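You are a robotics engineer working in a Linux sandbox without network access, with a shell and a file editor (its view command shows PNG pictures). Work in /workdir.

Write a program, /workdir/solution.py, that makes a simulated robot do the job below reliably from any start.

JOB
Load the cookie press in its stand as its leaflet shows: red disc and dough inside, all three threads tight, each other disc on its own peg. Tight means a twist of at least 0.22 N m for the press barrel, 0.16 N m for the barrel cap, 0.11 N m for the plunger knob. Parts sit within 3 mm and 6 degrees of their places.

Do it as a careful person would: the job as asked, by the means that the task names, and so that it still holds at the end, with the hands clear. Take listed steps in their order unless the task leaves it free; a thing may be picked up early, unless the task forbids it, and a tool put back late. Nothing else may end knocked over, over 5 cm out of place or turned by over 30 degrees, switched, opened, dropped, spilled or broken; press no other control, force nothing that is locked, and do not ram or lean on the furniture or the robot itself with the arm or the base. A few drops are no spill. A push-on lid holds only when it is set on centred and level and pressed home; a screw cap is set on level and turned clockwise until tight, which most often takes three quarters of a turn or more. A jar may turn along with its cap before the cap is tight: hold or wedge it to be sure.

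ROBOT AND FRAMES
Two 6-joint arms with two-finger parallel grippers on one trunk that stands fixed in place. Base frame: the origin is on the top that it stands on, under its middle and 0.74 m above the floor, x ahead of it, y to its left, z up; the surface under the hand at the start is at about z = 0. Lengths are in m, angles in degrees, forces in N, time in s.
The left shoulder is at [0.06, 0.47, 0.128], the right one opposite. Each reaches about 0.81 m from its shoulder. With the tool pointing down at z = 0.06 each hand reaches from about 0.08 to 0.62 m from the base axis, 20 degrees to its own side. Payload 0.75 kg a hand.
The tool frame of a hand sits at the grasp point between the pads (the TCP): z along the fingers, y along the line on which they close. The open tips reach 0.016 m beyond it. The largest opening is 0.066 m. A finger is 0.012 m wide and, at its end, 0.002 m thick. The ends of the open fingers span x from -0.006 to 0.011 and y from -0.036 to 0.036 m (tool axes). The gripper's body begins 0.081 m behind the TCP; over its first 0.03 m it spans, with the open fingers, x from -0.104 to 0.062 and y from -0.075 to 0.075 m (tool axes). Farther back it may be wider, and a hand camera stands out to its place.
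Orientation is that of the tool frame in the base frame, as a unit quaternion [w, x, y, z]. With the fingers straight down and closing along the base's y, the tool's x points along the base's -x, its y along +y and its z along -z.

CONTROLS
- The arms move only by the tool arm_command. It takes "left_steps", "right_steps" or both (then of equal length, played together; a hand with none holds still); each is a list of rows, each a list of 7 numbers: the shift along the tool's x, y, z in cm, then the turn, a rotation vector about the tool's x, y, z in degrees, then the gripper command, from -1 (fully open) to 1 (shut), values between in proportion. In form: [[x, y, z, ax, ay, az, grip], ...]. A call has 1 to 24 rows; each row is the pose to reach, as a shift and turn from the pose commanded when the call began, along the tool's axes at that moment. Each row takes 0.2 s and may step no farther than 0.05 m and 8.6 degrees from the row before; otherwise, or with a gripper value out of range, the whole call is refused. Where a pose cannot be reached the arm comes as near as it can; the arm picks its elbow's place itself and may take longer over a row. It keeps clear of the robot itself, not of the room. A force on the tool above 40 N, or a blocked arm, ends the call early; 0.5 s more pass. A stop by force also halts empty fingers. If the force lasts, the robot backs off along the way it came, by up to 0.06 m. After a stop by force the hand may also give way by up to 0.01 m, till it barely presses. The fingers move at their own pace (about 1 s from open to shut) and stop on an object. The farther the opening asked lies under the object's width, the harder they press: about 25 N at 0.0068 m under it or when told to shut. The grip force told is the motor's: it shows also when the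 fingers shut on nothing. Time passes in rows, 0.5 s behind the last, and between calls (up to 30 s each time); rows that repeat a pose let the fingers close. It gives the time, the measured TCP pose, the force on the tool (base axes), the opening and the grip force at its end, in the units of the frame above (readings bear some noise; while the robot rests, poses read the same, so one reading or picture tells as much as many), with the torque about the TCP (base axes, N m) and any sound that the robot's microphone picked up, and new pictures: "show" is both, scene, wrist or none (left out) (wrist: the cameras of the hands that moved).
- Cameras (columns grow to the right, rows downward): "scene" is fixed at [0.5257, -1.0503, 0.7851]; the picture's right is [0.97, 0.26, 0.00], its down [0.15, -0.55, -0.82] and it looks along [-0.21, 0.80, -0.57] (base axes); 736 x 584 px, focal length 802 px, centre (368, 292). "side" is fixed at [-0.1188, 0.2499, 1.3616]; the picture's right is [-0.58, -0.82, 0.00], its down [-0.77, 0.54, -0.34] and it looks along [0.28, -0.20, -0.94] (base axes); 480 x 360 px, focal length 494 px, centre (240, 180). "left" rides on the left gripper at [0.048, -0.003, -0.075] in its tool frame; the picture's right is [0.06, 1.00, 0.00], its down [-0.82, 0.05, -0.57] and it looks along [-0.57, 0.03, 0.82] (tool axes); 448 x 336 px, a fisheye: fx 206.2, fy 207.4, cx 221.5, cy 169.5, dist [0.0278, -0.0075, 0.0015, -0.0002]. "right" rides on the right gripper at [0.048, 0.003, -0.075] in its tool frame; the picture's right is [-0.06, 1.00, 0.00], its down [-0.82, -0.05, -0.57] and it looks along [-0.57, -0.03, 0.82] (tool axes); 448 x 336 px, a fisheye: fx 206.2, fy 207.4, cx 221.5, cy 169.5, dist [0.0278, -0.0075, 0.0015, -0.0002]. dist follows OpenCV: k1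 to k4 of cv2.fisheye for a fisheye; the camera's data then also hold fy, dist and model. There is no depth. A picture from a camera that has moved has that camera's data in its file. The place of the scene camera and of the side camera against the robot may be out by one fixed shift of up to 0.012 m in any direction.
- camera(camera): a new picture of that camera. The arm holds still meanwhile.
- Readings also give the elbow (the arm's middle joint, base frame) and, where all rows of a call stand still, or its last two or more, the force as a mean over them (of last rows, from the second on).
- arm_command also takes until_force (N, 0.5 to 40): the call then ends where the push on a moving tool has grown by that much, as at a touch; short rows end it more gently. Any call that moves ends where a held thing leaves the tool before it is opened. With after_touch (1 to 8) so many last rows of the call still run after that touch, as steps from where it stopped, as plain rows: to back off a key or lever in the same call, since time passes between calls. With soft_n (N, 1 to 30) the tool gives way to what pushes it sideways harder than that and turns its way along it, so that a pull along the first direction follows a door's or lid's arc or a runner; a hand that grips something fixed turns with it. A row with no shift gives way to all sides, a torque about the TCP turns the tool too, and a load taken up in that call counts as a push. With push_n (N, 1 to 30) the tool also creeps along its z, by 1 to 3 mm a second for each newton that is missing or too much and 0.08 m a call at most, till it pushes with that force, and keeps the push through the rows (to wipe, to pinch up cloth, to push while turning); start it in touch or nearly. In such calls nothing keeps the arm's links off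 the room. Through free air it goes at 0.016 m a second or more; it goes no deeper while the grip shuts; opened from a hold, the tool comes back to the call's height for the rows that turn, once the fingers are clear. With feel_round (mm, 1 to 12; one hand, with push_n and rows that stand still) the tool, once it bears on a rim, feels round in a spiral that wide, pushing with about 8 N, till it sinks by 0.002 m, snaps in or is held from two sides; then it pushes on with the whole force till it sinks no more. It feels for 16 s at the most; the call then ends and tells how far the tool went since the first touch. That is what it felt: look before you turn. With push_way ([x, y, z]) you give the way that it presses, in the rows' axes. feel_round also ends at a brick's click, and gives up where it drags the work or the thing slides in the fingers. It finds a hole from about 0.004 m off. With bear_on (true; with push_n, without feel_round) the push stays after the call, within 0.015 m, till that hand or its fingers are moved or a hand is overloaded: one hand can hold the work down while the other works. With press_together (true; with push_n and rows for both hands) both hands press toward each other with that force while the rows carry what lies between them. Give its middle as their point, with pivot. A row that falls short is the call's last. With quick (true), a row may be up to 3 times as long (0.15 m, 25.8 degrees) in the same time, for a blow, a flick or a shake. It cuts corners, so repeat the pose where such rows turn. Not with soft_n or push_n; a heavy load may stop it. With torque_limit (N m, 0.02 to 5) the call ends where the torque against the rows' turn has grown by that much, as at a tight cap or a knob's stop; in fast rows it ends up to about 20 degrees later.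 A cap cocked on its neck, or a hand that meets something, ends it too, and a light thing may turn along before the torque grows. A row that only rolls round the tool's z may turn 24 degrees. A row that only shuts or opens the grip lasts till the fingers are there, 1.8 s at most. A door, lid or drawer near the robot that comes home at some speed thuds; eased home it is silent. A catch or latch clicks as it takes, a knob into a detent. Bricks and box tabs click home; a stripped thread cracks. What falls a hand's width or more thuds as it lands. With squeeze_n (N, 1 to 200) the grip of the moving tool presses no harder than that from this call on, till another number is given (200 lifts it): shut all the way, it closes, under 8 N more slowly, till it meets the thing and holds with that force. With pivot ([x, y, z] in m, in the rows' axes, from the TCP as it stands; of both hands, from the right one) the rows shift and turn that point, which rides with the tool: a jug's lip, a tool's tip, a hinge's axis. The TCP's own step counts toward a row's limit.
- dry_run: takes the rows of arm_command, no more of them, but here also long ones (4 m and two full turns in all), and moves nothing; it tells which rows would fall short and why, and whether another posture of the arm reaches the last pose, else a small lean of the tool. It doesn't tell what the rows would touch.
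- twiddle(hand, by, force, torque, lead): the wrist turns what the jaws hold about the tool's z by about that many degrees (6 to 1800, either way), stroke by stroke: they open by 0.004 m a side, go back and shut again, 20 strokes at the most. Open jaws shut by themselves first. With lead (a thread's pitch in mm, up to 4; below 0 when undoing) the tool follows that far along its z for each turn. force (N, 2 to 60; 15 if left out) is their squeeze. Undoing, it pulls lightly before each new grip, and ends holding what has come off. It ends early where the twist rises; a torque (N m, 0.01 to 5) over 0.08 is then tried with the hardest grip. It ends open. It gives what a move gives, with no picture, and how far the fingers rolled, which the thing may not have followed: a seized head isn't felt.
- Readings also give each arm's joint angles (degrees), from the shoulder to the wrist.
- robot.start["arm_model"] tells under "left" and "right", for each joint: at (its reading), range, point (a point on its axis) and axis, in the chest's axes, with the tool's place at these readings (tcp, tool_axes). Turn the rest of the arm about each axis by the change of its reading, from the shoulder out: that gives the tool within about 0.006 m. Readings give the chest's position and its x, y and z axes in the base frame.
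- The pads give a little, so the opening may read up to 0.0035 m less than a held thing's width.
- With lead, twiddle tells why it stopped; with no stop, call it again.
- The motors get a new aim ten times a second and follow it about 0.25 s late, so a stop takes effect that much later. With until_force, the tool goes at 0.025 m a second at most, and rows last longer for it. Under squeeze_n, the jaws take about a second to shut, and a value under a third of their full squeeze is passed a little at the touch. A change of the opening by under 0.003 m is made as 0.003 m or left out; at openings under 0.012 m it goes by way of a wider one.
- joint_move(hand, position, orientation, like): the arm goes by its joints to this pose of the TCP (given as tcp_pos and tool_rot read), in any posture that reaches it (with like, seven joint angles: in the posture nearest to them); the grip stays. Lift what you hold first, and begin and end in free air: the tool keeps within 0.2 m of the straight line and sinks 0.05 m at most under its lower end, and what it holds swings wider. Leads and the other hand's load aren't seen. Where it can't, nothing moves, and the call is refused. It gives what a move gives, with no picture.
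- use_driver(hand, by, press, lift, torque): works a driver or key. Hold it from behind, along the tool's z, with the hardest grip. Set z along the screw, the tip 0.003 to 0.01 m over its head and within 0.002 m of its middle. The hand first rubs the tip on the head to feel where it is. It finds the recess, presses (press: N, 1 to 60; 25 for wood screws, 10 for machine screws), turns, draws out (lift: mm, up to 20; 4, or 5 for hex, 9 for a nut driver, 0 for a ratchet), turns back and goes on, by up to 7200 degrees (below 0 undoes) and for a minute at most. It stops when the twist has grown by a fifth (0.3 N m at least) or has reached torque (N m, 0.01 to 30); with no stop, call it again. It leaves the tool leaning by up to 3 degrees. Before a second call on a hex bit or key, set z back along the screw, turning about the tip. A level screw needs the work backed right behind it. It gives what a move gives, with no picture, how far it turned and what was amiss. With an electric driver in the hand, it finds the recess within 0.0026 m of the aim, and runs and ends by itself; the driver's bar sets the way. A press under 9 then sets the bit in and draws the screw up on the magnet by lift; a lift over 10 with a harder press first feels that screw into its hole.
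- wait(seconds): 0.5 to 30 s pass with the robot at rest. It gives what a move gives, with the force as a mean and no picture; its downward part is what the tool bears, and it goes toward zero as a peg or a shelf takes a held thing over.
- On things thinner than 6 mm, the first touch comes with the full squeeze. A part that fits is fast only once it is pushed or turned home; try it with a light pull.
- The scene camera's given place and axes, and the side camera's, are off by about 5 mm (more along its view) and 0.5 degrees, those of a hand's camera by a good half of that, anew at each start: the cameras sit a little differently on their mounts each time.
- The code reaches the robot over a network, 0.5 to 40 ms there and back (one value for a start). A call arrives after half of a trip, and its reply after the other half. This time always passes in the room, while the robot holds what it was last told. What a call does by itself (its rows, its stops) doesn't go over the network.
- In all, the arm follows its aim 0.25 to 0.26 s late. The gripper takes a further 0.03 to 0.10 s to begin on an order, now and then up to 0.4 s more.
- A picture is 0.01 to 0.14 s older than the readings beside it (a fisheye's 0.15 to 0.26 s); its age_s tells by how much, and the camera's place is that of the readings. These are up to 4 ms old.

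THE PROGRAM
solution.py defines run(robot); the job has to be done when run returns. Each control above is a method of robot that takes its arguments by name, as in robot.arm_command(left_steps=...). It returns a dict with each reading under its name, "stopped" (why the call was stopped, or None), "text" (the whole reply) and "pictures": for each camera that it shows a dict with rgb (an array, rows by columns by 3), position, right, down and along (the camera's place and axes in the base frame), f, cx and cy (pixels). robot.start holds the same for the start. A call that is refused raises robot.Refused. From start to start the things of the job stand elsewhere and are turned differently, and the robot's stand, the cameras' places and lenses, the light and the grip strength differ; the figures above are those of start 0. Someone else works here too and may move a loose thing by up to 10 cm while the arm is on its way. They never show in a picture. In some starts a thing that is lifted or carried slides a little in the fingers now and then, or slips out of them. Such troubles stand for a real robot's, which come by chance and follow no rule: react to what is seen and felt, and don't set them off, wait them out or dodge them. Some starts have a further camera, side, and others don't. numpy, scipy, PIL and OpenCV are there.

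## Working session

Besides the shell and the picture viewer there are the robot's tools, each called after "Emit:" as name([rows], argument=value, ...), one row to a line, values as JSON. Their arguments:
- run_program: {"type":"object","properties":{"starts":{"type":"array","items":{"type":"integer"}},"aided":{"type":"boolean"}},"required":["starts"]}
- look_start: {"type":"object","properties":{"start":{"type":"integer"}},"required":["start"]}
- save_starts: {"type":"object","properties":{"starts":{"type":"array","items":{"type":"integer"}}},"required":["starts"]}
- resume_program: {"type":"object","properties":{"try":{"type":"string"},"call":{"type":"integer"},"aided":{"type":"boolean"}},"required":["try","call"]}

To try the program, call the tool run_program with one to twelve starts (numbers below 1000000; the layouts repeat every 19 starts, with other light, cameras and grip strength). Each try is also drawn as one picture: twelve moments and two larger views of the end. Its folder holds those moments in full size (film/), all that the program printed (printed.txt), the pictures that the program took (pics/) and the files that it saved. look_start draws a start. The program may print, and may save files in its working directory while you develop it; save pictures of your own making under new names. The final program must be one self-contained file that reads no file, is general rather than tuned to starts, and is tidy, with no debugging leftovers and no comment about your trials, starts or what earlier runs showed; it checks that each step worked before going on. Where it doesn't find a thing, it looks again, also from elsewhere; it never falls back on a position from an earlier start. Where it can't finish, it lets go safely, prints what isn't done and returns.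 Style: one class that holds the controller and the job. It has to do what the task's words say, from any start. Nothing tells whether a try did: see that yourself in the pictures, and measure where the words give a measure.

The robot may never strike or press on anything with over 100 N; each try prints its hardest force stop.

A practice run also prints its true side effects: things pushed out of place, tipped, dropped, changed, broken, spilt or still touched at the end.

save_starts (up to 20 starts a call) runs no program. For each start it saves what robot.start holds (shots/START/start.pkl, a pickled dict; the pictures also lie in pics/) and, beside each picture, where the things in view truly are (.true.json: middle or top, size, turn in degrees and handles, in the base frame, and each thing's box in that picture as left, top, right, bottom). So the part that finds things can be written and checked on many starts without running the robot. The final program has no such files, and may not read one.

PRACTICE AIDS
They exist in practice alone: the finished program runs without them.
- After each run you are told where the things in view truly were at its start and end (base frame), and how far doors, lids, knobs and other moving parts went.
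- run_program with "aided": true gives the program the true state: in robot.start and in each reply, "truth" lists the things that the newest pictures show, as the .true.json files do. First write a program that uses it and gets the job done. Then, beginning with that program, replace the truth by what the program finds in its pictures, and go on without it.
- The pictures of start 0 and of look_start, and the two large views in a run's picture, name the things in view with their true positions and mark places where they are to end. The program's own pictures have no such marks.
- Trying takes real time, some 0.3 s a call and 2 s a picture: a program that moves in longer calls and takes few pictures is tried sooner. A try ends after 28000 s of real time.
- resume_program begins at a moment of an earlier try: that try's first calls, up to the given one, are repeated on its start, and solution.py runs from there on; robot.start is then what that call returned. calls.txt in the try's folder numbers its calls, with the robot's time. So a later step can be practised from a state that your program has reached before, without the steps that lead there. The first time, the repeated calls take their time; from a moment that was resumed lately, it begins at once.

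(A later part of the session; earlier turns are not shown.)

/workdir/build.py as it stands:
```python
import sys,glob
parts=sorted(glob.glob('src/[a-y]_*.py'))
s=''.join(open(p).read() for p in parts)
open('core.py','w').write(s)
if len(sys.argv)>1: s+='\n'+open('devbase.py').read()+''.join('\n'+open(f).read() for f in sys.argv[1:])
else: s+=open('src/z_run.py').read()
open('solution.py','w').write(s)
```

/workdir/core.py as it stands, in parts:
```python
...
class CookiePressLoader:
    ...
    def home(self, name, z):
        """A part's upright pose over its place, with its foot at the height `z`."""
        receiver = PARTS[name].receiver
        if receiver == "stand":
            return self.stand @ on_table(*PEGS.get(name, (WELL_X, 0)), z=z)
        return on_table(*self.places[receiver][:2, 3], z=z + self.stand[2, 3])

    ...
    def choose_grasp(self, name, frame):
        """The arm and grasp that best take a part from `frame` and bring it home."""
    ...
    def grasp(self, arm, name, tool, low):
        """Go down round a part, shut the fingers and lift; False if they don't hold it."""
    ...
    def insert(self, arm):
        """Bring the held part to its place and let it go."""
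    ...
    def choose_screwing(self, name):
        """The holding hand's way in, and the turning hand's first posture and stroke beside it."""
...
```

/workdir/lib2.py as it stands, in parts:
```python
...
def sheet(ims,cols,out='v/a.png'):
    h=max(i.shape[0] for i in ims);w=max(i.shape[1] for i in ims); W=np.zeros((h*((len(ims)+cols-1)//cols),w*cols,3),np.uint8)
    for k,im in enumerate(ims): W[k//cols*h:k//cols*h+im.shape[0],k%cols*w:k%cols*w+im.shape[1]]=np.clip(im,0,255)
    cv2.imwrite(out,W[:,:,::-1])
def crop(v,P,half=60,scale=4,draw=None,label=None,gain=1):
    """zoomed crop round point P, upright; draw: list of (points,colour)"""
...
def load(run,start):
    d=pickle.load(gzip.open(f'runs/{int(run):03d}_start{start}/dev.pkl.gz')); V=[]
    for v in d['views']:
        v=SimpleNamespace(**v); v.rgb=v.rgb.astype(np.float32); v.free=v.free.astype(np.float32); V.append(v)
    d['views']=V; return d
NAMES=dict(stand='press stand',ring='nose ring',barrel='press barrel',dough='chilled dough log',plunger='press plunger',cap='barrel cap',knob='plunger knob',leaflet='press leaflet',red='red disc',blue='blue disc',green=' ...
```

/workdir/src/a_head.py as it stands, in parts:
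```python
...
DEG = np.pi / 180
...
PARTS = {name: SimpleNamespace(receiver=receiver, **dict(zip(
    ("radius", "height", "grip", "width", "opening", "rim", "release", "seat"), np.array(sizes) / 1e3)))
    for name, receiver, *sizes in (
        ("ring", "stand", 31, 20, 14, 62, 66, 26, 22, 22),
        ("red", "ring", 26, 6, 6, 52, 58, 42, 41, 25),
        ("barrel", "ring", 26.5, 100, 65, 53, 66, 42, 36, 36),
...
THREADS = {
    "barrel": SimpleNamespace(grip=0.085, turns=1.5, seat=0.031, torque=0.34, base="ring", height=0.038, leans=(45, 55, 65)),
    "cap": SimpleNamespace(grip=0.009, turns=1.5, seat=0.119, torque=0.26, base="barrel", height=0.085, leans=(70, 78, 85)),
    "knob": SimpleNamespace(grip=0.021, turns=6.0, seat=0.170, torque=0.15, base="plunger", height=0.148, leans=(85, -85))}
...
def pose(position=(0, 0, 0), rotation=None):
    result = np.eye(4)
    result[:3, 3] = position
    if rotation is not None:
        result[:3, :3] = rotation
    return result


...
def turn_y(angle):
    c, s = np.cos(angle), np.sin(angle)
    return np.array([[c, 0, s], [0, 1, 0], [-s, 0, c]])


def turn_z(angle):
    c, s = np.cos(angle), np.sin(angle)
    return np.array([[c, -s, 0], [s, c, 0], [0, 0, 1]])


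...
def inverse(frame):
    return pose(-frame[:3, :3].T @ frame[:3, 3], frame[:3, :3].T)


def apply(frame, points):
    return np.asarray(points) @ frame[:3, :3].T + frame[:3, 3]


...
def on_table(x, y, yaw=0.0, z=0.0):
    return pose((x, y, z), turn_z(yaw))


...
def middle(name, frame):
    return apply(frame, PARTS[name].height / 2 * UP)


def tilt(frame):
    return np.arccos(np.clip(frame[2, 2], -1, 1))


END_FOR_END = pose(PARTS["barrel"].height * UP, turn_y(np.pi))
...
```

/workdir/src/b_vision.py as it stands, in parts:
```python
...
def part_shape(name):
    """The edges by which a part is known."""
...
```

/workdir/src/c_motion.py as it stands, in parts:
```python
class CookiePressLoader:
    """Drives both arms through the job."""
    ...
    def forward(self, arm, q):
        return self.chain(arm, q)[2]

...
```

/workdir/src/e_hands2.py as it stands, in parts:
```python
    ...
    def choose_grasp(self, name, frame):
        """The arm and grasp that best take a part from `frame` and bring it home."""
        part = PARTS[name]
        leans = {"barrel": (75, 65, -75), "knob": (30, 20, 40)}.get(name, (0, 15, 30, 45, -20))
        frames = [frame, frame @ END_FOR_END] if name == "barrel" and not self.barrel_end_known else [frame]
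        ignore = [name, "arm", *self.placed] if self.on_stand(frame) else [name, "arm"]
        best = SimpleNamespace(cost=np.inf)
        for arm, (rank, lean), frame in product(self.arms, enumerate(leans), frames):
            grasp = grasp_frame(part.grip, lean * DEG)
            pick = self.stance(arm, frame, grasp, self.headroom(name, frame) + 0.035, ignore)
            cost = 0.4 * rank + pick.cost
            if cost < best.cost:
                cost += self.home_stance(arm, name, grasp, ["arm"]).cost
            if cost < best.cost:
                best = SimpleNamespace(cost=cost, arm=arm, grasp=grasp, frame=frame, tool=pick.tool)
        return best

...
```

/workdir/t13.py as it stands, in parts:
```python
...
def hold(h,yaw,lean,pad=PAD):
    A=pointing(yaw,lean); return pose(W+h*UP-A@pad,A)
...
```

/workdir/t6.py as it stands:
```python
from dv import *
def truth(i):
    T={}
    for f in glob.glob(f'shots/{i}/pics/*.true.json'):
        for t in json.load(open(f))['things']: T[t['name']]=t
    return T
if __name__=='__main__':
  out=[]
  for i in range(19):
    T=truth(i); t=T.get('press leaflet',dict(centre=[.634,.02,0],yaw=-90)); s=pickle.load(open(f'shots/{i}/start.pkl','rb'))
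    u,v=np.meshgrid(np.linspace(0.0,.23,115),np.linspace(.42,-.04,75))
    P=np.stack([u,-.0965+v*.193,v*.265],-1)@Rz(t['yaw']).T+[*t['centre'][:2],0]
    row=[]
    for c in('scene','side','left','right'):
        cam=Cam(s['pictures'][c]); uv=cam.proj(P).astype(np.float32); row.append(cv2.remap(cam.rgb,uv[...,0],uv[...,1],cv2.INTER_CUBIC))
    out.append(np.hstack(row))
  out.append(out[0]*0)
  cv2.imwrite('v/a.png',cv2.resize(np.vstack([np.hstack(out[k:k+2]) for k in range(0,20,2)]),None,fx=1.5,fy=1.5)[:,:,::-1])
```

```bash
cd /workdir && ls -la src x2.py e5.py solution.py && python3 build.py x2.py e5.py && python3 -c "import solution; print('ok')" && tail -12 solution.py && grep -n "def " src/d_see2.py src/e_hands2.py src/f_screw.py | cut -c1-110
```

```text
-rw-r--r-- 1 agent agent   481 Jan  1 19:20 e5.py
-rw-r--r-- 1 agent agent 79741 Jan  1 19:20 solution.py
-rw-r--r-- 1 agent agent  2835 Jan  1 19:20 x2.py

src:
total 100
drwxr-xr-x 2 agent agent  4096 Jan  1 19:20 .
drwxr-xr-x 8 agent agent  4096 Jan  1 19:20 ..
-rw-r--r-- 1 agent agent  7519 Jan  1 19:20 a_head.py
-rw-r--r-- 1 agent agent 12460 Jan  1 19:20 b_vision.py
-rw-r--r-- 1 agent agent  2924 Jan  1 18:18 b_vision2.py
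-rw-r--r-- 1 agent agent 16413 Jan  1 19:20 c_motion.py
-rw-r--r-- 1 agent agent  8552 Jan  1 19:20 d_see.py
-rw-r--r-- 1 agent agent  5591 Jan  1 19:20 d_see2.py
-rw-r--r-- 1 agent agent  1248 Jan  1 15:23 e_hands.py
-rw-r--r-- 1 agent agent 10244 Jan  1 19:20 e_hands2.py
-rw-r--r-- 1 agent agent  7832 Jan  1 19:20 f_screw.py
ok
    def survey(s,*a):
        r=super().survey(*a); print(' survey missing',r,' '.join(f'{n}:{length(s.err(n,F)):.0f}' for n,F in s.places.items() if s.true(n))); return r

def run(robot):
    t0=time.time(); c=Job(robot)
    try:
        c.calibrate(); c.checkpoint('cal'); c.survey(); c.checkpoint('survey')
        for n in PARTS:
            arm=c.take(n); c.insert(arm); c.placed.append(n); print(' inspect',n,c.inspect(arm,n)); c.report(); c.checkpoint(n)
            if n in THREADS: c.screw(n); c.report(); c.checkpoint(n+'_tight')
    except Exception: traceback.print_exc(file=sys.stdout,chain=False)
    c.dump(); print('real',time.time()-t0)
src/d_see2.py:4:    def survey(self, shift=0.0):
src/d_see2.py:22:    def spot(self, views, name, bounds=TABLE):
src/d_see2.py:45:    def search(self, arm, name):
src/d_see2.py:55:    def sight(self, view, name, doubt):
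src/d_see2.py:63:    def sight_held(self, arm):
src/d_see2.py:73:    def track_stand(self, view):
src/d_see2.py:82:    def move_stand(self, frame):
src/d_see2.py:88:    def sight_stack(self, arm, name, point, pitches, yaw=None, doubt=SEATED):
src/e_hands2.py:2:    def home(self, name, z):
src/e_hands2.py:9:    def home_stance(self, arm, name, grasp, ignore=()):
src/e_hands2.py:15:    def choose_grasp(self, name, frame):
src/e_hands2.py:32:    def on_stand(self, frame):
src/e_hands2.py:36:    def headroom(name, frame):
src/e_hands2.py:43:    def close_in(self, arm, name, tool, heights, doubt=LOOSE):
src/e_hands2.py:57:    def take(self, name):
src/e_hands2.py:75:    def grasp(self, arm, name, tool, low):
src/e_hands2.py:91:    def release(self, arm):
src/e_hands2.py:96:    def lift(self, arm, rise):
src/e_hands2.py:101:    def carrying(self, arm, frame, yaw):
src/e_hands2.py:106:    def ease(self, arm, tool, depth):
src/e_hands2.py:131:    def enter(self, arm, yaw, rim, floor, offset, eased):
src/e_hands2.py:148:    def insert(self, arm):
src/e_hands2.py:168:    def aim_at_home(self, arm):
src/e_hands2.py:185:    def inspect(self, arm, name):
src/f_screw.py:4:    def sweeps(self, arm, name):
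src/f_screw.py:16:    def holds(self, arm, name):
src/f_screw.py:31:    def choose_screwing(self, name):
src/f_screw.py:52:    def stroke(self, arm, holder, name, tool, angle, push):
src/f_screw.py:84:    def screw(self, name):
```

```bash
cd /workdir && cat > t22.py <<'E'
from lib2 import *
from t6 import truth
import time
def make(i):
    T=truth(i); st=pickle.load(open(f'shots/{i}/start.pkl','rb'))
    c=CookiePressLoader(SimpleNamespace(start=st))
    t=T['press stand']; c.stand=on_table(*t['centre'][:2],t['yaw']*DEG)
    t=T.get('press leaflet',dict(centre=[.634,.02,0],yaw=-90)); c.leaflet=on_table(t['centre'][0],t['centre'][1],(t['yaw']+90)*DEG)@on_table(-0.0965,0)
    for n in PARTS:
        t=T.get(NAMES[n])
        if t is None: print('no',n); t=dict(centre=[.25,-.27,.016],yaw=0,tilt=0)
        R=turn_z(t['yaw']*DEG)@turn_y(t['tilt']*DEG) if t['tilt']>45 else turn_z(t['yaw']*DEG)
        c.places[n]=pose(np.array(t['centre'])-R[:,2]*PARTS[n].height/2,R)
    return c
if __name__=='__main__':
  for i in map(int,sys.argv[1:]) if sys.argv[1:] else range(19):
    c=make(i); out=[]; t0=time.time()
    for n in PARTS:
        ps=[c.choose_grasp(n,c.places[n])]
        if n=='barrel':
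            c.barrel_end_known=True; ps=[c.choose_grasp(n,F) for F in (c.places[n],c.places[n]@END_FOR_END)]
        for p in ps: out.append(f'{n[:4]} '+('XXX' if np.isinf(p.cost) else f'{p.arm.name[0]}{np.arctan2(-p.grasp[0,2],-p.grasp[2,2])/DEG:.0f}:{p.cost:.1f}'))
        c.places[n]=c.home(n,PARTS[n].seat); c.placed.append(n)
        if n in THREADS:
            try: p=c.choose_screwing(n); out.append(f'[{p.arm.name[0]}{180-tilt(c.forward(p.arm,p.q))/DEG:.0f} {p.stroke/DEG:.0f} h{180-tilt(p.hold.tool)/DEG:.0f} {p.cost:.1f}]')
            except Trouble as e: out.append('[XXX]')
            c.places[n]=c.home(n,THREADS[n].seat)
    print(i,' '.join(out),f'{time.time()-t0:.0f}s',flush=True)
E
python3 t22.py
```

```text
0 ring l15:0.5 red r0:0.0 barr l-75:2.6 barr l75:1.1 [r22 100 h65 5.8] doug l30:1.7 plun r15:0.4 cap r15:0.4 [r0 320 h85 1.4] knob l20:0.7 [r0 320 h85 1.6] blue r0:1.1 gree r0:0.6 yell r0:0.2 2s
1 ring r15:0.5 red r0:0.0 barr l75:1.7 barr l75:0.8 [r22 90 h65 5.4] doug l30:1.6 plun r15:0.5 cap r15:0.5 [r0 320 h85 1.2] knob r30:0.1 [r12 130 h85 3.6] blue r0:1.1 gree r0:0.9 yell r0:0.0 2s
2 ring l0:0.0 red r15:0.5 barr l75:2.1 barr l75:0.7 [r22 90 h65 6.1] doug l0:0.0 plun l0:0.0 cap l0:0.0 [l0 320 h85 1.8] knob l20:0.6 [l0 320 h85 1.6] blue r0:0.9 gree r0:1.1 yell r0:0.0 3s
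3 ring l0:0.0 red r0:0.0 barr l75:0.6 barr l75:0.6 [r35 80 h65 6.7] doug l0:0.0 plun l0:0.0 cap l0:0.0 [l0 320 h85 1.8] knob r30:0.4 [l0 320 h85 1.6] blue r0:0.9 gree r0:1.1 yell r0:0.0 2s
4 ring l0:0.0 red r15:0.5 barr l75:0.9 barr l75:0.5 [r35 100 h65 6.7] doug l0:0.0 plun l30:1.0 cap l0:0.0 [l0 320 h85 1.8] knob l30:0.9 [l0 320 h85 1.6] blue r0:0.9 gree r0:1.1 yell r0:0.0 2s
5 ring l0:0.0 red r0:0.0 barr l75:1.1 barr l75:0.9 [r22 90 h65 5.4] doug l0:0.0 plun l0:0.3 cap r15:0.5 [r0 320 h85 1.2] knob l30:0.0 [l12 140 h85 3.4] blue r0:0.9 gree r0:1.1 yell r0:0.0 2s
6 ring l0:0.3 red r0:0.1 barr XXX barr l75:0.7 [r22 90 h65 5.4] doug l15:0.7 plun l30:1.0 cap l30:1.6 [r0 320 h85 1.2] knob r20:0.7 [r0 320 h85 1.6] blue r0:0.5 gree r0:0.9 yell r0:0.0 2s
7 ring l0:0.3 red r15:0.6 barr l75:0.4 barr r75:0.7 [l22 90 h65 6.1] doug l15:0.9 plun l30:1.1 cap l30:1.3 [l22 120 h85 4.7] knob l30:0.4 [l22 80 h85 5.8] blue r0:1.2 gree r15:1.7 yell r0:0.1 1s
8 ring l45:3.6 red r0:0.0 barr r75:0.3 barr r75:0.9 [r22 90 h65 6.0] doug XXX plun r15:0.4 cap r30:0.9 [r0 320 h85 1.4] knob r30:0.2 [r12 120 h85 4.5] blue r0:1.2 gree r0:0.8 yell r0:0.1 1s
9 ring r0:0.0 red r0:0.0 barr l-75:4.2 barr l75:0.3 [r22 90 h65 5.4] doug l15:0.5 plun l15:0.5 cap l15:0.4 [r0 320 h85 1.2] knob l20:0.6 [r12 140 h85 3.7] blue r0:0.9 gree r0:1.1 yell r0:0.0 2s
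10 ring l0:0.0 red r0:0.1 barr l75:0.2 barr l75:0.9 [r22 90 h65 5.4] doug l0:0.0 plun r0:0.0 cap r0:0.0 [r0 320 h85 1.2] knob r30:0.1 [l0 320 h85 1.6] blue r0:0.9 gree r0:1.1 yell r0:0.1 2s
11 ring l0:0.0 red r0:0.0 barr XXX barr l75:0.9 [r22 90 h65 5.8] doug l0:0.0 plun l0:0.0 cap l0:0.0 [l0 320 h85 1.7] knob r30:0.1 [l0 320 h85 1.6] blue r0:0.9 gree r0:1.1 yell r0:0.2 1s
12 ring l15:0.5 red r0:0.0 barr l75:0.9 barr l75:1.4 [r22 90 h65 6.1] doug l30:1.6 plun r15:0.5 cap r30:1.0 [r0 320 h85 1.6] knob l30:1.0 [r0 320 h85 1.6] blue r0:1.1 gree r0:0.6 yell r0:0.2 1s
13 ring l0:0.0 red r0:0.0 barr l75:0.6 barr l75:0.8 [r22 90 h65 5.4] doug l15:0.5 plun r15:0.5 cap l15:0.5 [r0 320 h85 1.2] knob r20:0.5 [r0 320 h85 1.6] blue r0:0.5 gree r0:1.0 yell r0:0.1 2s
14 ring l0:0.0 red r0:0.0 barr l75:0.6 barr l75:0.8 [r22 90 h65 5.4] doug l0:0.0 plun l0:0.0 cap r0:0.0 [r0 320 h85 1.2] knob r30:0.2 [l0 320 h85 1.6] blue r0:0.8 gree r0:1.2 yell r0:0.1 2s
15 ring r0:0.0 red r15:1.5 barr l-75:2.1 barr l75:0.1 [r22 100 h65 5.5] doug l0:0.0 plun l0:0.0 cap l0:0.0 [r0 320 h85 1.2] knob l20:1.2 [r0 320 h85 1.6] blue r-20:2.2 gree r-20:2.5 yell r0:0.1 2s
16 ring r0:0.4 red r0:0.0 barr l75:0.4 barr XXX [l22 90 h65 5.7] doug l30:1.7 plun l30:1.3 cap r30:0.9 [r0 320 h85 1.2] knob l30:0.2 [r0 320 h85 1.6] blue r0:1.7 gree r0:0.9 yell r0:0.1 2s
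17 ring l0:0.0 red r0:0.1 barr l75:0.7 barr l75:0.8 [r22 90 h65 6.0] doug l0:0.0 plun r30:1.0 cap l0:0.0 [l0 320 h85 1.7] knob l30:0.1 [l0 320 h85 1.6] blue r0:0.9 gree r0:1.1 yell r0:0.0 2s
18 ring l0:0.2 red r15:0.5 barr l75:2.4 barr l75:0.3 [r22 80 h65 6.3] doug l0:0.0 plun l0:0.0 cap l15:0.5 [l0 320 h85 2.0] knob l30:0.9 [l0 320 h85 1.6] blue r0:0.9 gree r0:1.1 yell r0:0.1 2s
```

```bash
cd /workdir && for d in runs/02[0-9]_start0 runs/03[0-2]_start0; do n=$(grep -n "^def run" $d/solution.py | tail -1 | cut -d: -f1); if tail -n +$n $d/solution.py | grep -q -E "0?\.038"; then echo == $d; tail -n +$n $d/solution.py | cut -c1-330 | head -24; fi; done | head -70
```

```text
== runs/027_start0
def run(robot):
    c=Dev.restore(robot,'/workdir/runs/024_start0/ck_top.pkl'); L,R=c.arms; c.robot.n=313; resync(c); R.grip=1
    try:
        N=['barrel','ring']
        c.places.pop('ring'); c.places.pop('red'); W=truexy(c,'barrel'); c.places['barrel']=pose(W+.031*UP)
        c.set_fingers(R,OPENING); c.glide(R,shifted(c.tool(R),.06*UP))
        g=axis_tool(W+.117*UP,c.bearing(R,W),20*DEG,np.array([.001,0,.01]))
        c.swing(R,c.solve(R,shifted(g,.05*UP))); c.settle(R,g,.0007); c.set_fingers(R,0); c.say(R,'shut')
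        yaw=c.bearing(L,W)-45*DEG; h=axis_tool(W+.038*UP,yaw,52*DEG); back=-turn_z(yaw)[:,0]
        c.set_fingers(L,OPENING)
        c.travel(L,c.solve(L,shifted(h,.06*back+.04*UP))); c.look(L); c.settle(L,shifted(h,.03*back+.003*UP),.0007); c.look(L); c.settle(L,h,.0007,step=.008); c.say(L,'at'); c.look(L)
        c.set_fingers(L,0); c.say(L,'shut'); both(c,'held',N); c.checkpoint('hold')
        for k in range(1,13):
            c.glide(R,about(W,-2.5*k*DEG)@g,free=False); both(c,f'{2.5*k}',N)
    except Exception: traceback.print_exc(file=sys.stdout)
    c.dump()
```

```bash
cd /workdir && sed -i 's/.get(name, (0, 15, 30, 45, -20))/.get(name, (0, 15, 30, 45, -20, 58))/' src/e_hands2.py && python3 build.py x2.py e5.py && python3 t22.py 8
```

```text
8 ring l45:3.6 red r0:0.0 barr r75:0.3 barr r75:0.9 [r22 90 h65 6.0] doug l58:3.6 plun r15:0.4 cap r30:0.9 [r0 320 h85 1.4] knob r30:0.2 [r12 120 h85 4.5] blue r0:1.2 gree r0:0.8 yell r0:0.1 2s
```

Emit:
run_program(starts=[0], aided=true)

```text
start 0: the program ran to its end; ended at 412 s after 371 calls; force stops 0; side effects: none; picture: runs/047_start0/film.png
truly, at the start (base frame, m): press stand middle [0.207, -0.053, 0.028], turned 155.0 degrees; nose ring middle [0.43, 0.34, 0.01], turned -38.0 degrees; blue disc middle [0.234, -0.242, 0.016], turned -112.0 degrees; red disc middle [0.302, -0.269, 0.016], turned -112.0 degrees; green disc middle [0.371, -0.297, 0.016], turned -112.0 degrees; yellow disc middle [0.44, -0.324, 0.016], turned -112.0 degrees; chilled dough log middle [0.257, 0.248, 0.034], turned -75.0 degrees; press plunger middle [0.138, 0.116, 0.045], turned 68.0 degrees; press barrel middle [0.481, 0.205, 0.026], turned -3.0 degrees; barrel cap middle [0.26, 0.122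, 0.009], turned 176.0 degrees; plunger knob middle [0.39, 0.127, 0.016], turned -73.0 degrees; white saucer middle [0.257, 0.248, 0.007], turned -75.0 degrees; ribbed drainer middle [0.337, -0.283, 0.007], turned -112.0 degrees; press leaflet middle [0.634, -0.03, 0.133], turned -90.0 degrees
truly, at the end (base frame, m): press stand middle [0.206, -0.052, 0.028], turned 155.0 degrees; nose ring middle [0.269, -0.081, 0.032], turned -96.0 degrees; blue disc middle [0.234, -0.242, 0.016], turned -112.0 degrees; red disc middle [0.268, -0.08, 0.028], turned -147.0 degrees; green disc middle [0.371, -0.297, 0.016], turned -112.0 degrees; yellow disc middle [0.44, -0.324, 0.016], turned -112.0 degrees; chilled dough log middle [0.257, 0.248, 0.034], turned -75.0 degrees; press plunger middle [0.138, 0.116, 0.045], turned 68.0 degrees; press barrel middle [0.268, -0.082, 0.081], turned 17.0 degrees; barrel cap middle [0.26, 0.122, 0.009], turned 176.0 degrees; plunger knob middle [0.39, 0.127, 0.016], turned -73.0 degrees; ribbed drainer middle [0.337, -0.283, 0.007], turned -112.0 degrees; white saucer middle [0.257, 0.248, 0.007], turned -75.0 degrees; press leaflet middle [0.634, -0.03, 0.133], turned -90.0 degrees
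 0.95/77 change [-1.4  1.   0.1] 0.3 err [-1.8  2.1 -1.3] foot 49.7 tilt 0.2 180 F [0.7, -0.4, 1.6]
   [239] held barrel 0.97/79 0.96/79 change [0.2 0.  0. ] 0.1 err [-1.6  2.3 -1.5] foot 31.5 tilt 0.5 180 F [-0.7, 2.6, 0.4]
   [247] stand True 0.90/61 err [-1.1  1.4 -0.3] 0.1
   [247] sight barrel 0.55/90 0.76/90 err [-1.6  0.4 -6.7] tilt 5.9
 inspect barrel (array([-0.  ,  0.01, -0.01]), np.float64(0.10295027862216613))
  TRUTH ring [ 1.3 -1.3] z22 t0 y-94 | red [ 0.4 -1.7] z25 t0 y-82 | barrel [ 0.4 -1.7] z31 t180 y105
== checkpoint barrel call 248 t=259.5
 plan screw barrel 6.0 left lean 22 stroke 90 holder [ 43.  18. 133. -65. -49.  28.] lean 65
   [253] stand True 0.91/151 err [-1.1  1.6  0.5] 0.2
   [253] sight barrel 0.58/92 0.97/90 err [-3.  -3.1  3.2] tilt 2.1
   [266] sight barrel 0.68/72 0.66/69 err [-3.5  1.6  4.9] tilt 1.0
   [281] stroke 89 False push 0  TRUTH barrel [-0.4  0.1] z31 t180 y16 | ring [-0.9 -1.2] z22 t0 y-95
   [286] sight barrel 0.77/70 0.77/70 err [-3.5  2.5  4.6] tilt 1.2
   [301] stroke 89 False push 0  TRUTH barrel [-2.3 -0.8] z31 t180 y-73 | ring [-1.4 -0.3] z22 t0 y-96
   [306] sight barrel 0.83/71 0.74/71 err [-4.1  1.8  3.9] tilt 1.1
   [321] stroke 90 False push 0  TRUTH barrel [-1.8  0.6] z31 t180 y-163 | ring [-1.4 -0.3] z22 t0 y-96
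   [326] sight barrel 0.82/72 0.83/72 err [-3.1  2.4  3.1] tilt 1.0
   [336] stroke 90 False push 0  TRUTH barrel [-2.3 -0.8] z31 t180 y107 | ring [-0.9 -1.2] z22 t0 y-96
   [341] sight barrel 0.84/71 0.87/71 err [-3.3  1.9  2.4] tilt 0.8
   [356] stroke 89 False push 0  TRUTH barrel [-0.9  1. ] z31 t180 y17 | ring [-1.4 -0.3] z22 t0 y-96
   [361] sight barrel 0.87/72 0.87/72 err [-2.3  2.1  1.6] tilt 0.6
Traceback (most recent call last):
  File "solution.py", line 1475, in run
    if n in THREADS: c.screw(n); c.report(); c.checkpoint(n+'_tight')
                     ~~~~~~~^^^
  File "solution.py", line 1359, in screw
    turned, stopped = self.stroke(arm, holder, name, tool, plan.stroke, push)
                      ~~~~~~~~~~~^^^^^^^^^^^^^^^^^^^^^^^^^^^^^^^^^^^^^^^^^^^^
  File "solution.py", line 1465, in stroke
    r=super().stroke(arm,holder,name,tool,angle,push); print(f'   [{s.robot.n}] stroke',round(r[0]/DEG),r[1],'push',round(push),end=''); s.report(name,THREADS[name].base); return r
  File "solution.py", line 1302, in stroke
    raise Trouble(f"the fingers do not get round the {name} part")
<run_path>.Trouble: the fingers do not get round the barrel part
real 529.7379786968231
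```

```bash
cd /workdir && head -62 runs/047_start0/printed.txt | cut -c1-200
```

```text
== checkpoint cal call 70 t=69.9
 survey missing [] ring:2 red:2 barrel:1 dough:1 plunger:2 cap:2 knob:1 blue:2 green:2 yellow:2
== checkpoint survey call 108 t=100.6
 plan ring 0.47 left lean 15
   [118] sight ring 0.90/120 0.89/120 err [-2.3  0.5  0. ] tilt 0.0
   [122] sight ring 0.70/120 0.70/120 err [-2.1  0.9  0. ] tilt 0.0
   [129] held ring 0.72/92 0.72/92 change [-0.9  0.5  0.7] 1.6 err [-0.6  0.4 -0.3] foot 51.7 tilt 1.6 0 F [-0.2, 0.3, -1.0]
   [133] stand True 0.98/103 err [-1.8  1.5  0. ] -0.3
   [140] held ring 0.51/95 0.53/95 change [0. 0. 0.] 0.0 err [-1.3  0.2 -1.1] foot 33.9 tilt 0.2 3 F [1.0, -4.7, -1.1]
   [154] stand True 0.88/74 err [-1.2  1.3  0.1] 0.1
   [154] sight ring 0.80/120 0.81/120 err [-2.2  2.3 -1.4] tilt 1.3
 inspect ring (array([-0.,  0., -0.]), np.float64(0.021875383078185838))
  TRUTH ring [-0.4  0.1] z22 t0 y-93
== checkpoint ring call 155 t=161.1
 plan red 0.05 right lean 0
   [164] sight red 1.00/57 1.00/57 err [-1.1  0.8 -0.1] tilt 0.0
   [168] sight red 0.98/60 0.98/61 err [-1.   0.7 -0.2] tilt 0.0
   [175] held red 1.00/50 1.00/50 change [-1.  -0.9  0.1] 1.5 err [-0.5  0.9 -0.7] foot 59.3 tilt 1.6 0 F [0.0, 0.4, -1.3]
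   [178] stand True 0.93/62 err [-1.   1.1  0.4] 0.1
   [178] sight ring 0.88/120 0.88/120 err [-1.2  0.9 -0.1] tilt 0.3
   [183] held red 1.00/48 1.00/48 change [ 0.9  0.3 -0. ] 0.6 err [-2.   1.1 -1.1] foot 48.9 tilt 0.7 2 F [-0.3, -1.0, -0.1]
   [197] stand True 0.90/137 err [-1.2  1.3  0.5] 0.1
   [197] sight red 0.52/60 0.88/65 err [-1.9 -0.7 12.4] tilt 4.5
 inspect red (array([-0.  , -0.  ,  0.01]), np.float64(0.07870788000957128))
  TRUTH ring [-0.4  0.1] z22 t0 y-94 | red [-0.  -0.8] z25 t0 y-81
== checkpoint red call 198 t=201.6
 plan barrel 1.09 left lean 75
   [206] sight barrel 0.99/96 0.99/96 err [-0.7  0.7  0.4] tilt 90.0
   [210] sight barrel 0.99/96 0.99/96 err [-0.9  0.4  0.4] tilt 90.0
   [219] held barrel 0.98/88 0.98/88 change [-0.4 -0.6 -0.2] 0.0 err [-0.8  0.   0.4] foot 98.3 tilt 90.0 90 F [0.2, -1.1, -2.4]
   [222] stand True 0.99/46 err [-1.   1.5  0.3] 0.0
   [222] sight ring 0.97/120 0.97/120 err [-0.9  1.6 -0.5] tilt 0.3
REFUSED joint_move it found no way there; nothing moved {'position': [0.272, -0.069, 0.178], 'like': [66.197, 16.364, 0.0, 109.185, -17.666, -22.817, 12.192]}
   [229] held barrel 0.95/77 0.95/77 change [-1.4  1.   0.1] 0.3 err [-1.8  2.1 -1.3] foot 49.7 tilt 0.2 180 F [0.7, -0.4, 1.6]
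   [239] held barrel 0.97/79 0.96/79 change [0.2 0.  0. ] 0.1 err [-1.6  2.3 -1.5] foot 31.5 tilt 0.5 180 F [-0.7, 2.6, 0.4]
   [247] stand True 0.90/61 err [-1.1  1.4 -0.3] 0.1
   [247] sight barrel 0.55/90 0.76/90 err [-1.6  0.4 -6.7] tilt 5.9
 inspect barrel (array([-0.  ,  0.01, -0.01]), np.float64(0.10295027862216613))
  TRUTH ring [ 1.3 -1.3] z22 t0 y-94 | red [ 0.4 -1.7] z25 t0 y-82 | barrel [ 0.4 -1.7] z31 t180 y105
== checkpoint barrel call 248 t=259.5
 plan screw barrel 6.0 left lean 22 stroke 90 holder [ 43.  18. 133. -65. -49.  28.] lean 65
   [253] stand True 0.91/151 err [-1.1  1.6  0.5] 0.2
   [253] sight barrel 0.58/92 0.97/90 err [-3.  -3.1  3.2] tilt 2.1
   [266] sight barrel 0.68/72 0.66/69 err [-3.5  1.6  4.9] tilt 1.0
   [281] stroke 89 False push 0  TRUTH barrel [-0.4  0.1] z31 t180 y16 | ring [-0.9 -1.2] z22 t0 y-95
   [286] sight barrel 0.77/70 0.77/70 err [-3.5  2.5  4.6] tilt 1.2
   [301] stroke 89 False push 0  TRUTH barrel [-2.3 -0.8] z31 t180 y-73 | ring [-1.4 -0.3] z22 t0 y-96
   [306] sight barrel 0.83/71 0.74/71 err [-4.1  1.8  3.9] tilt 1.1
   [321] stroke 90 False push 0  TRUTH barrel [-1.8  0.6] z31 t180 y-163 | ring [-1.4 -0.3] z22 t0 y-96
   [326] sight barrel 0.82/72 0.83/72 err [-3.1  2.4  3.1] tilt 1.0
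   [336] stroke 90 False push 0  TRUTH barrel [-2.3 -0.8] z31 t180 y107 | ring [-0.9 -1.2] z22 t0 y-96
   [341] sight barrel 0.84/71 0.87/71 err [-3.3  1.9  2.4] tilt 0.8
   [356] stroke 89 False push 0  TRUTH barrel [-0.9  1. ] z31 t180 y17 | ring [-1.4 -0.3] z22 t0 y-96
   [361] sight barrel 0.87/72 0.87/72 err [-2.3  2.1  1.6] tilt 0.6
Traceback (most recent call last):
  File "solution.py", line 1475, in run
    if n in THREADS: c.screw(n); c.report(); c.checkpoint(n+'_tight')
                     ~~~~~~~^^^
  File "solution.py", line 1359, in screw
    turned, stopped = self.stroke(arm, holder, name, tool, plan.stroke, push)
                      ~~~~~~~~~~~^^^^^^^^^^^^^^^^^^^^^^^^^^^^^^^^^^^^^^^^^^^^
  File "solution.py", line 1465, in stroke
```

View /workdir/runs/047_start0/film.png

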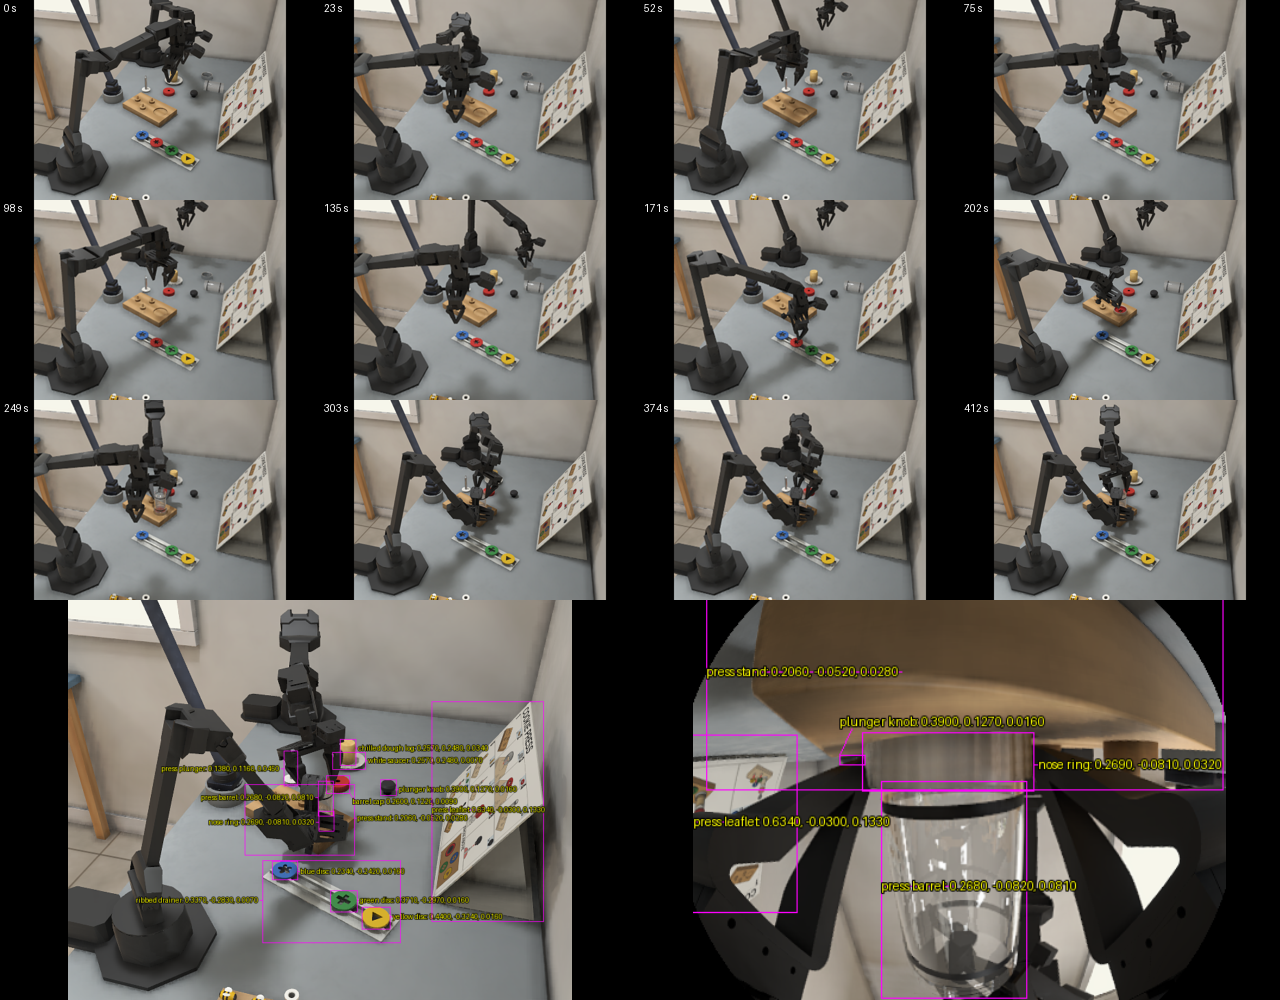

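```bash
cd /workdir && cat > t23.py <<'E'
from lib2 import *
def show(run,start,ns,half=75,scale=3,cols=3):
    d=load(run,start); ims=[]
    for v in d['views']:
        if v.n in ns:
            n=v.held if getattr(v,'tag',None)=='held' else getattr(v,'tag',None)
            if n not in PARTS: ims.append(cv2.resize(np.rot90(v.rgb,2),None,fx=1,fy=1)); continue
            F=v.seen if v.seen is not None else v.places[n]
            C=part_shape(n)(apply(inverse(F),v.pose[:3,3])); w=SimpleNamespace(**vars(v)); w.rgb=v.rgb*(.75+.25*v.free[...,None])
            ims.append(crop(w,middle(n,F),half*(1.6 if v.tag=='held' else 1),scale/(1.6 if v.tag=='held' else 1),draw=[(apply(F,c.points),(0,255,0)) for c in C if len(c.points)],label=f'{v.n} {n}',gain=1.2))
    sheet(ims,cols)
if __name__=='__main__': show(sys.argv[1],sys.argv[2],list(map(int,sys.argv[3:])))
E
python3 t23.py 47 0 122 129 140 154 197 247 253 266 361; python3 - <<'E'
import sys; sys.path.insert(0,'/workdir')
from lib2 import *
d=load(47,0)
for n,name,k,o in d['log']:
    if n>=337 and name!='camera': print(n,name,[a for a in k][:1],o['left_tcp_pos'],o['left_joint angles'],o['left_wrist_force'],o['left_finger_gap'])
E
```

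```text
338 arm_command ['left_steps'] [0.2745, -0.0781, 0.1619] [61.9, 46.9, 0.0, 32.2, 20.2, 91.6, -66.2] [-0.8, 2.0, 0.1] 0.066
339 joint_move ['hand'] [0.2647, -0.0768, 0.138] [73.4, 36.5, 0.0, 55.1, -12.2, 72.1, 34.5] [1.8, -6.1, 0.4] 0.066
340 wait ['seconds'] [0.2648, -0.0767, 0.1382] [73.4, 36.5, 0.0, 55.1, -12.2, 72.1, 34.5] [0.7, -3.8, -0.1] 0.066
342 arm_command ['left_steps'] [0.2641, -0.0774, 0.1508] [73.7, 35.3, 0.0, 55.1, -12.7, 71.9, 35.5] [1.1, -2.5, -0.9] 0.066
343 arm_command ['left_steps'] [0.2636, -0.0781, 0.1562] [73.6, 34.8, 0.0, 55.1, -12.4, 71.7, 34.9] [-0.4, -2.5, -1.0] 0.066
344 arm_command ['left_steps'] [0.2661, -0.0774, 0.1567] [73.4, 34.7, 0.0, 55.1, -12.5, 71.7, 34.6] [1.3, -2.0, -0.4] 0.066
345 arm_command ['left_steps'] [0.2663, -0.0771, 0.157] [73.4, 34.7, 0.0, 55.1, -12.6, 71.8, 34.7] [1.1, -2.7, -0.2] 0.066
346 arm_command ['left_steps'] [0.2663, -0.0764, 0.1538] [73.4, 35.0, 0.0, 55.1, -12.6, 71.9, 34.7] [-0.6, 1.2, 0.6] 0.066
347 arm_command ['left_steps'] [0.2642, -0.0769, 0.154] [73.6, 35.0, 0.0, 55.1, -12.6, 72.1, 35.4] [0.1, -0.9, -0.9] 0.066
348 arm_command ['left_steps'] [0.2664, -0.0771, 0.1584] [73.4, 34.7, 0.0, 54.9, -12.6, 71.9, 34.7] [0.1, -0.5, -0.2] 0.066
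349 arm_command ['left_steps'] [0.2646, -0.0744, 0.1212] [73.4, 35.1, 0.0, 61.0, -12.8, 66.3, 36.0] [0.0, 0.0, 1.3] 0.066
350 arm_command ['left_steps'] [0.2654, -0.0769, 0.1302] [73.5, 35.1, 0.0, 59.4, -13.1, 67.4, 36.0] [0.5, 0.8, -0.8] 0.066
351 arm_command ['left_steps'] [0.2655, -0.0782, 0.134] [73.5, 35.1, 0.0, 58.8, -12.9, 67.7, 36.0] [2.3, -4.3, 0.4] 0.051
352 arm_command ['left_steps'] [0.2645, -0.0768, 0.1316] [73.6, 34.5, 0.0, 60.5, -13.2, 66.4, 36.1] [1.0, -3.1, 0.3] 0.051
353 arm_command ['right_steps'] [0.2642, -0.076, 0.1316] [73.6, 34.4, 0.0, 60.4, -13.1, 66.6, 35.9] [0.6, -0.9, -1.3] 0.051
354 arm_command ['left_steps'] [0.2713, -0.078, 0.1318] [62.0, 44.1, 0.0, 43.3, 20.8, 83.3, -68.8] [-2.5, 2.9, 4.2] 0.051
355 arm_command ['right_steps'] [0.2713, -0.0781, 0.1318] [62.0, 44.2, 0.0, 43.1, 20.8, 83.4, -69.0] [-2.0, 3.6, 4.5] 0.051
356 arm_command ['left_steps'] [0.2713, -0.0781, 0.1319] [62.0, 44.2, 0.0, 43.1, 20.9, 83.5, -69.0] [-1.2, 1.1, -0.8] 0.066
358 arm_command ['left_steps'] [0.2725, -0.0774, 0.1657] [62.0, 46.7, 0.0, 31.6, 20.3, 92.3, -65.7] [-3.1, 5.2, -1.7] 0.066
359 joint_move ['hand'] [0.2656, -0.0763, 0.137] [73.4, 36.4, 0.0, 55.4, -12.3, 71.8, 34.7] [2.4, -5.2, 0.9] 0.066
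360 wait ['seconds'] [0.2656, -0.0762, 0.1371] [73.4, 36.4, 0.0, 55.5, -12.3, 71.8, 34.7] [1.0, -5.3, 1.2] 0.066
362 arm_command ['left_steps'] [0.2647, -0.0762, 0.1487] [73.5, 35.3, 0.0, 55.4, -12.6, 71.8, 34.9] [0.6, -0.5, -2.0] 0.066
363 arm_command ['left_steps'] [0.2652, -0.0783, 0.1558] [73.5, 35.2, 0.0, 54.3, -12.6, 72.3, 34.9] [0.2, 0.4, -1.7] 0.066
364 arm_command ['left_steps'] [0.2635, -0.0773, 0.1527] [73.7, 34.9, 0.0, 55.5, -12.6, 71.6, 35.3] [1.5, -6.1, 1.4] 0.066
365 arm_command ['left_steps'] [0.2638, -0.0771, 0.1565] [73.7, 34.8, 0.0, 54.9, -12.7, 72.2, 35.1] [0.9, -1.5, -0.3] 0.066
366 arm_command ['left_steps'] [0.2636, -0.0791, 0.1533] [73.6, 35.2, 0.0, 54.7, -12.4, 71.8, 35.4] [-0.1, 1.1, -0.3] 0.066
367 arm_command ['left_steps'] [0.2635, -0.0764, 0.153] [73.6, 35.2, 0.0, 54.7, -12.5, 72.6, 35.1] [-0.4, -0.4, -1.6] 0.066
368 arm_command ['left_steps'] [0.2646, -0.076, 0.1556] [73.6, 35.0, 0.0, 54.7, -12.7, 72.6, 35.1] [1.4, -3.4, -0.2] 0.066
369 arm_command ['left_steps'] [0.2636, -0.0778, 0.1255] [73.6, 35.4, 0.0, 59.9, -12.9, 66.8, 36.3] [0.4, -0.1, 2.1] 0.066
370 arm_command ['left_steps'] [0.2643, -0.08, 0.1348] [73.7, 34.8, 0.0, 59.4, -13.0, 66.6, 36.0] [0.9, -3.1, -1.1] 0.066
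```

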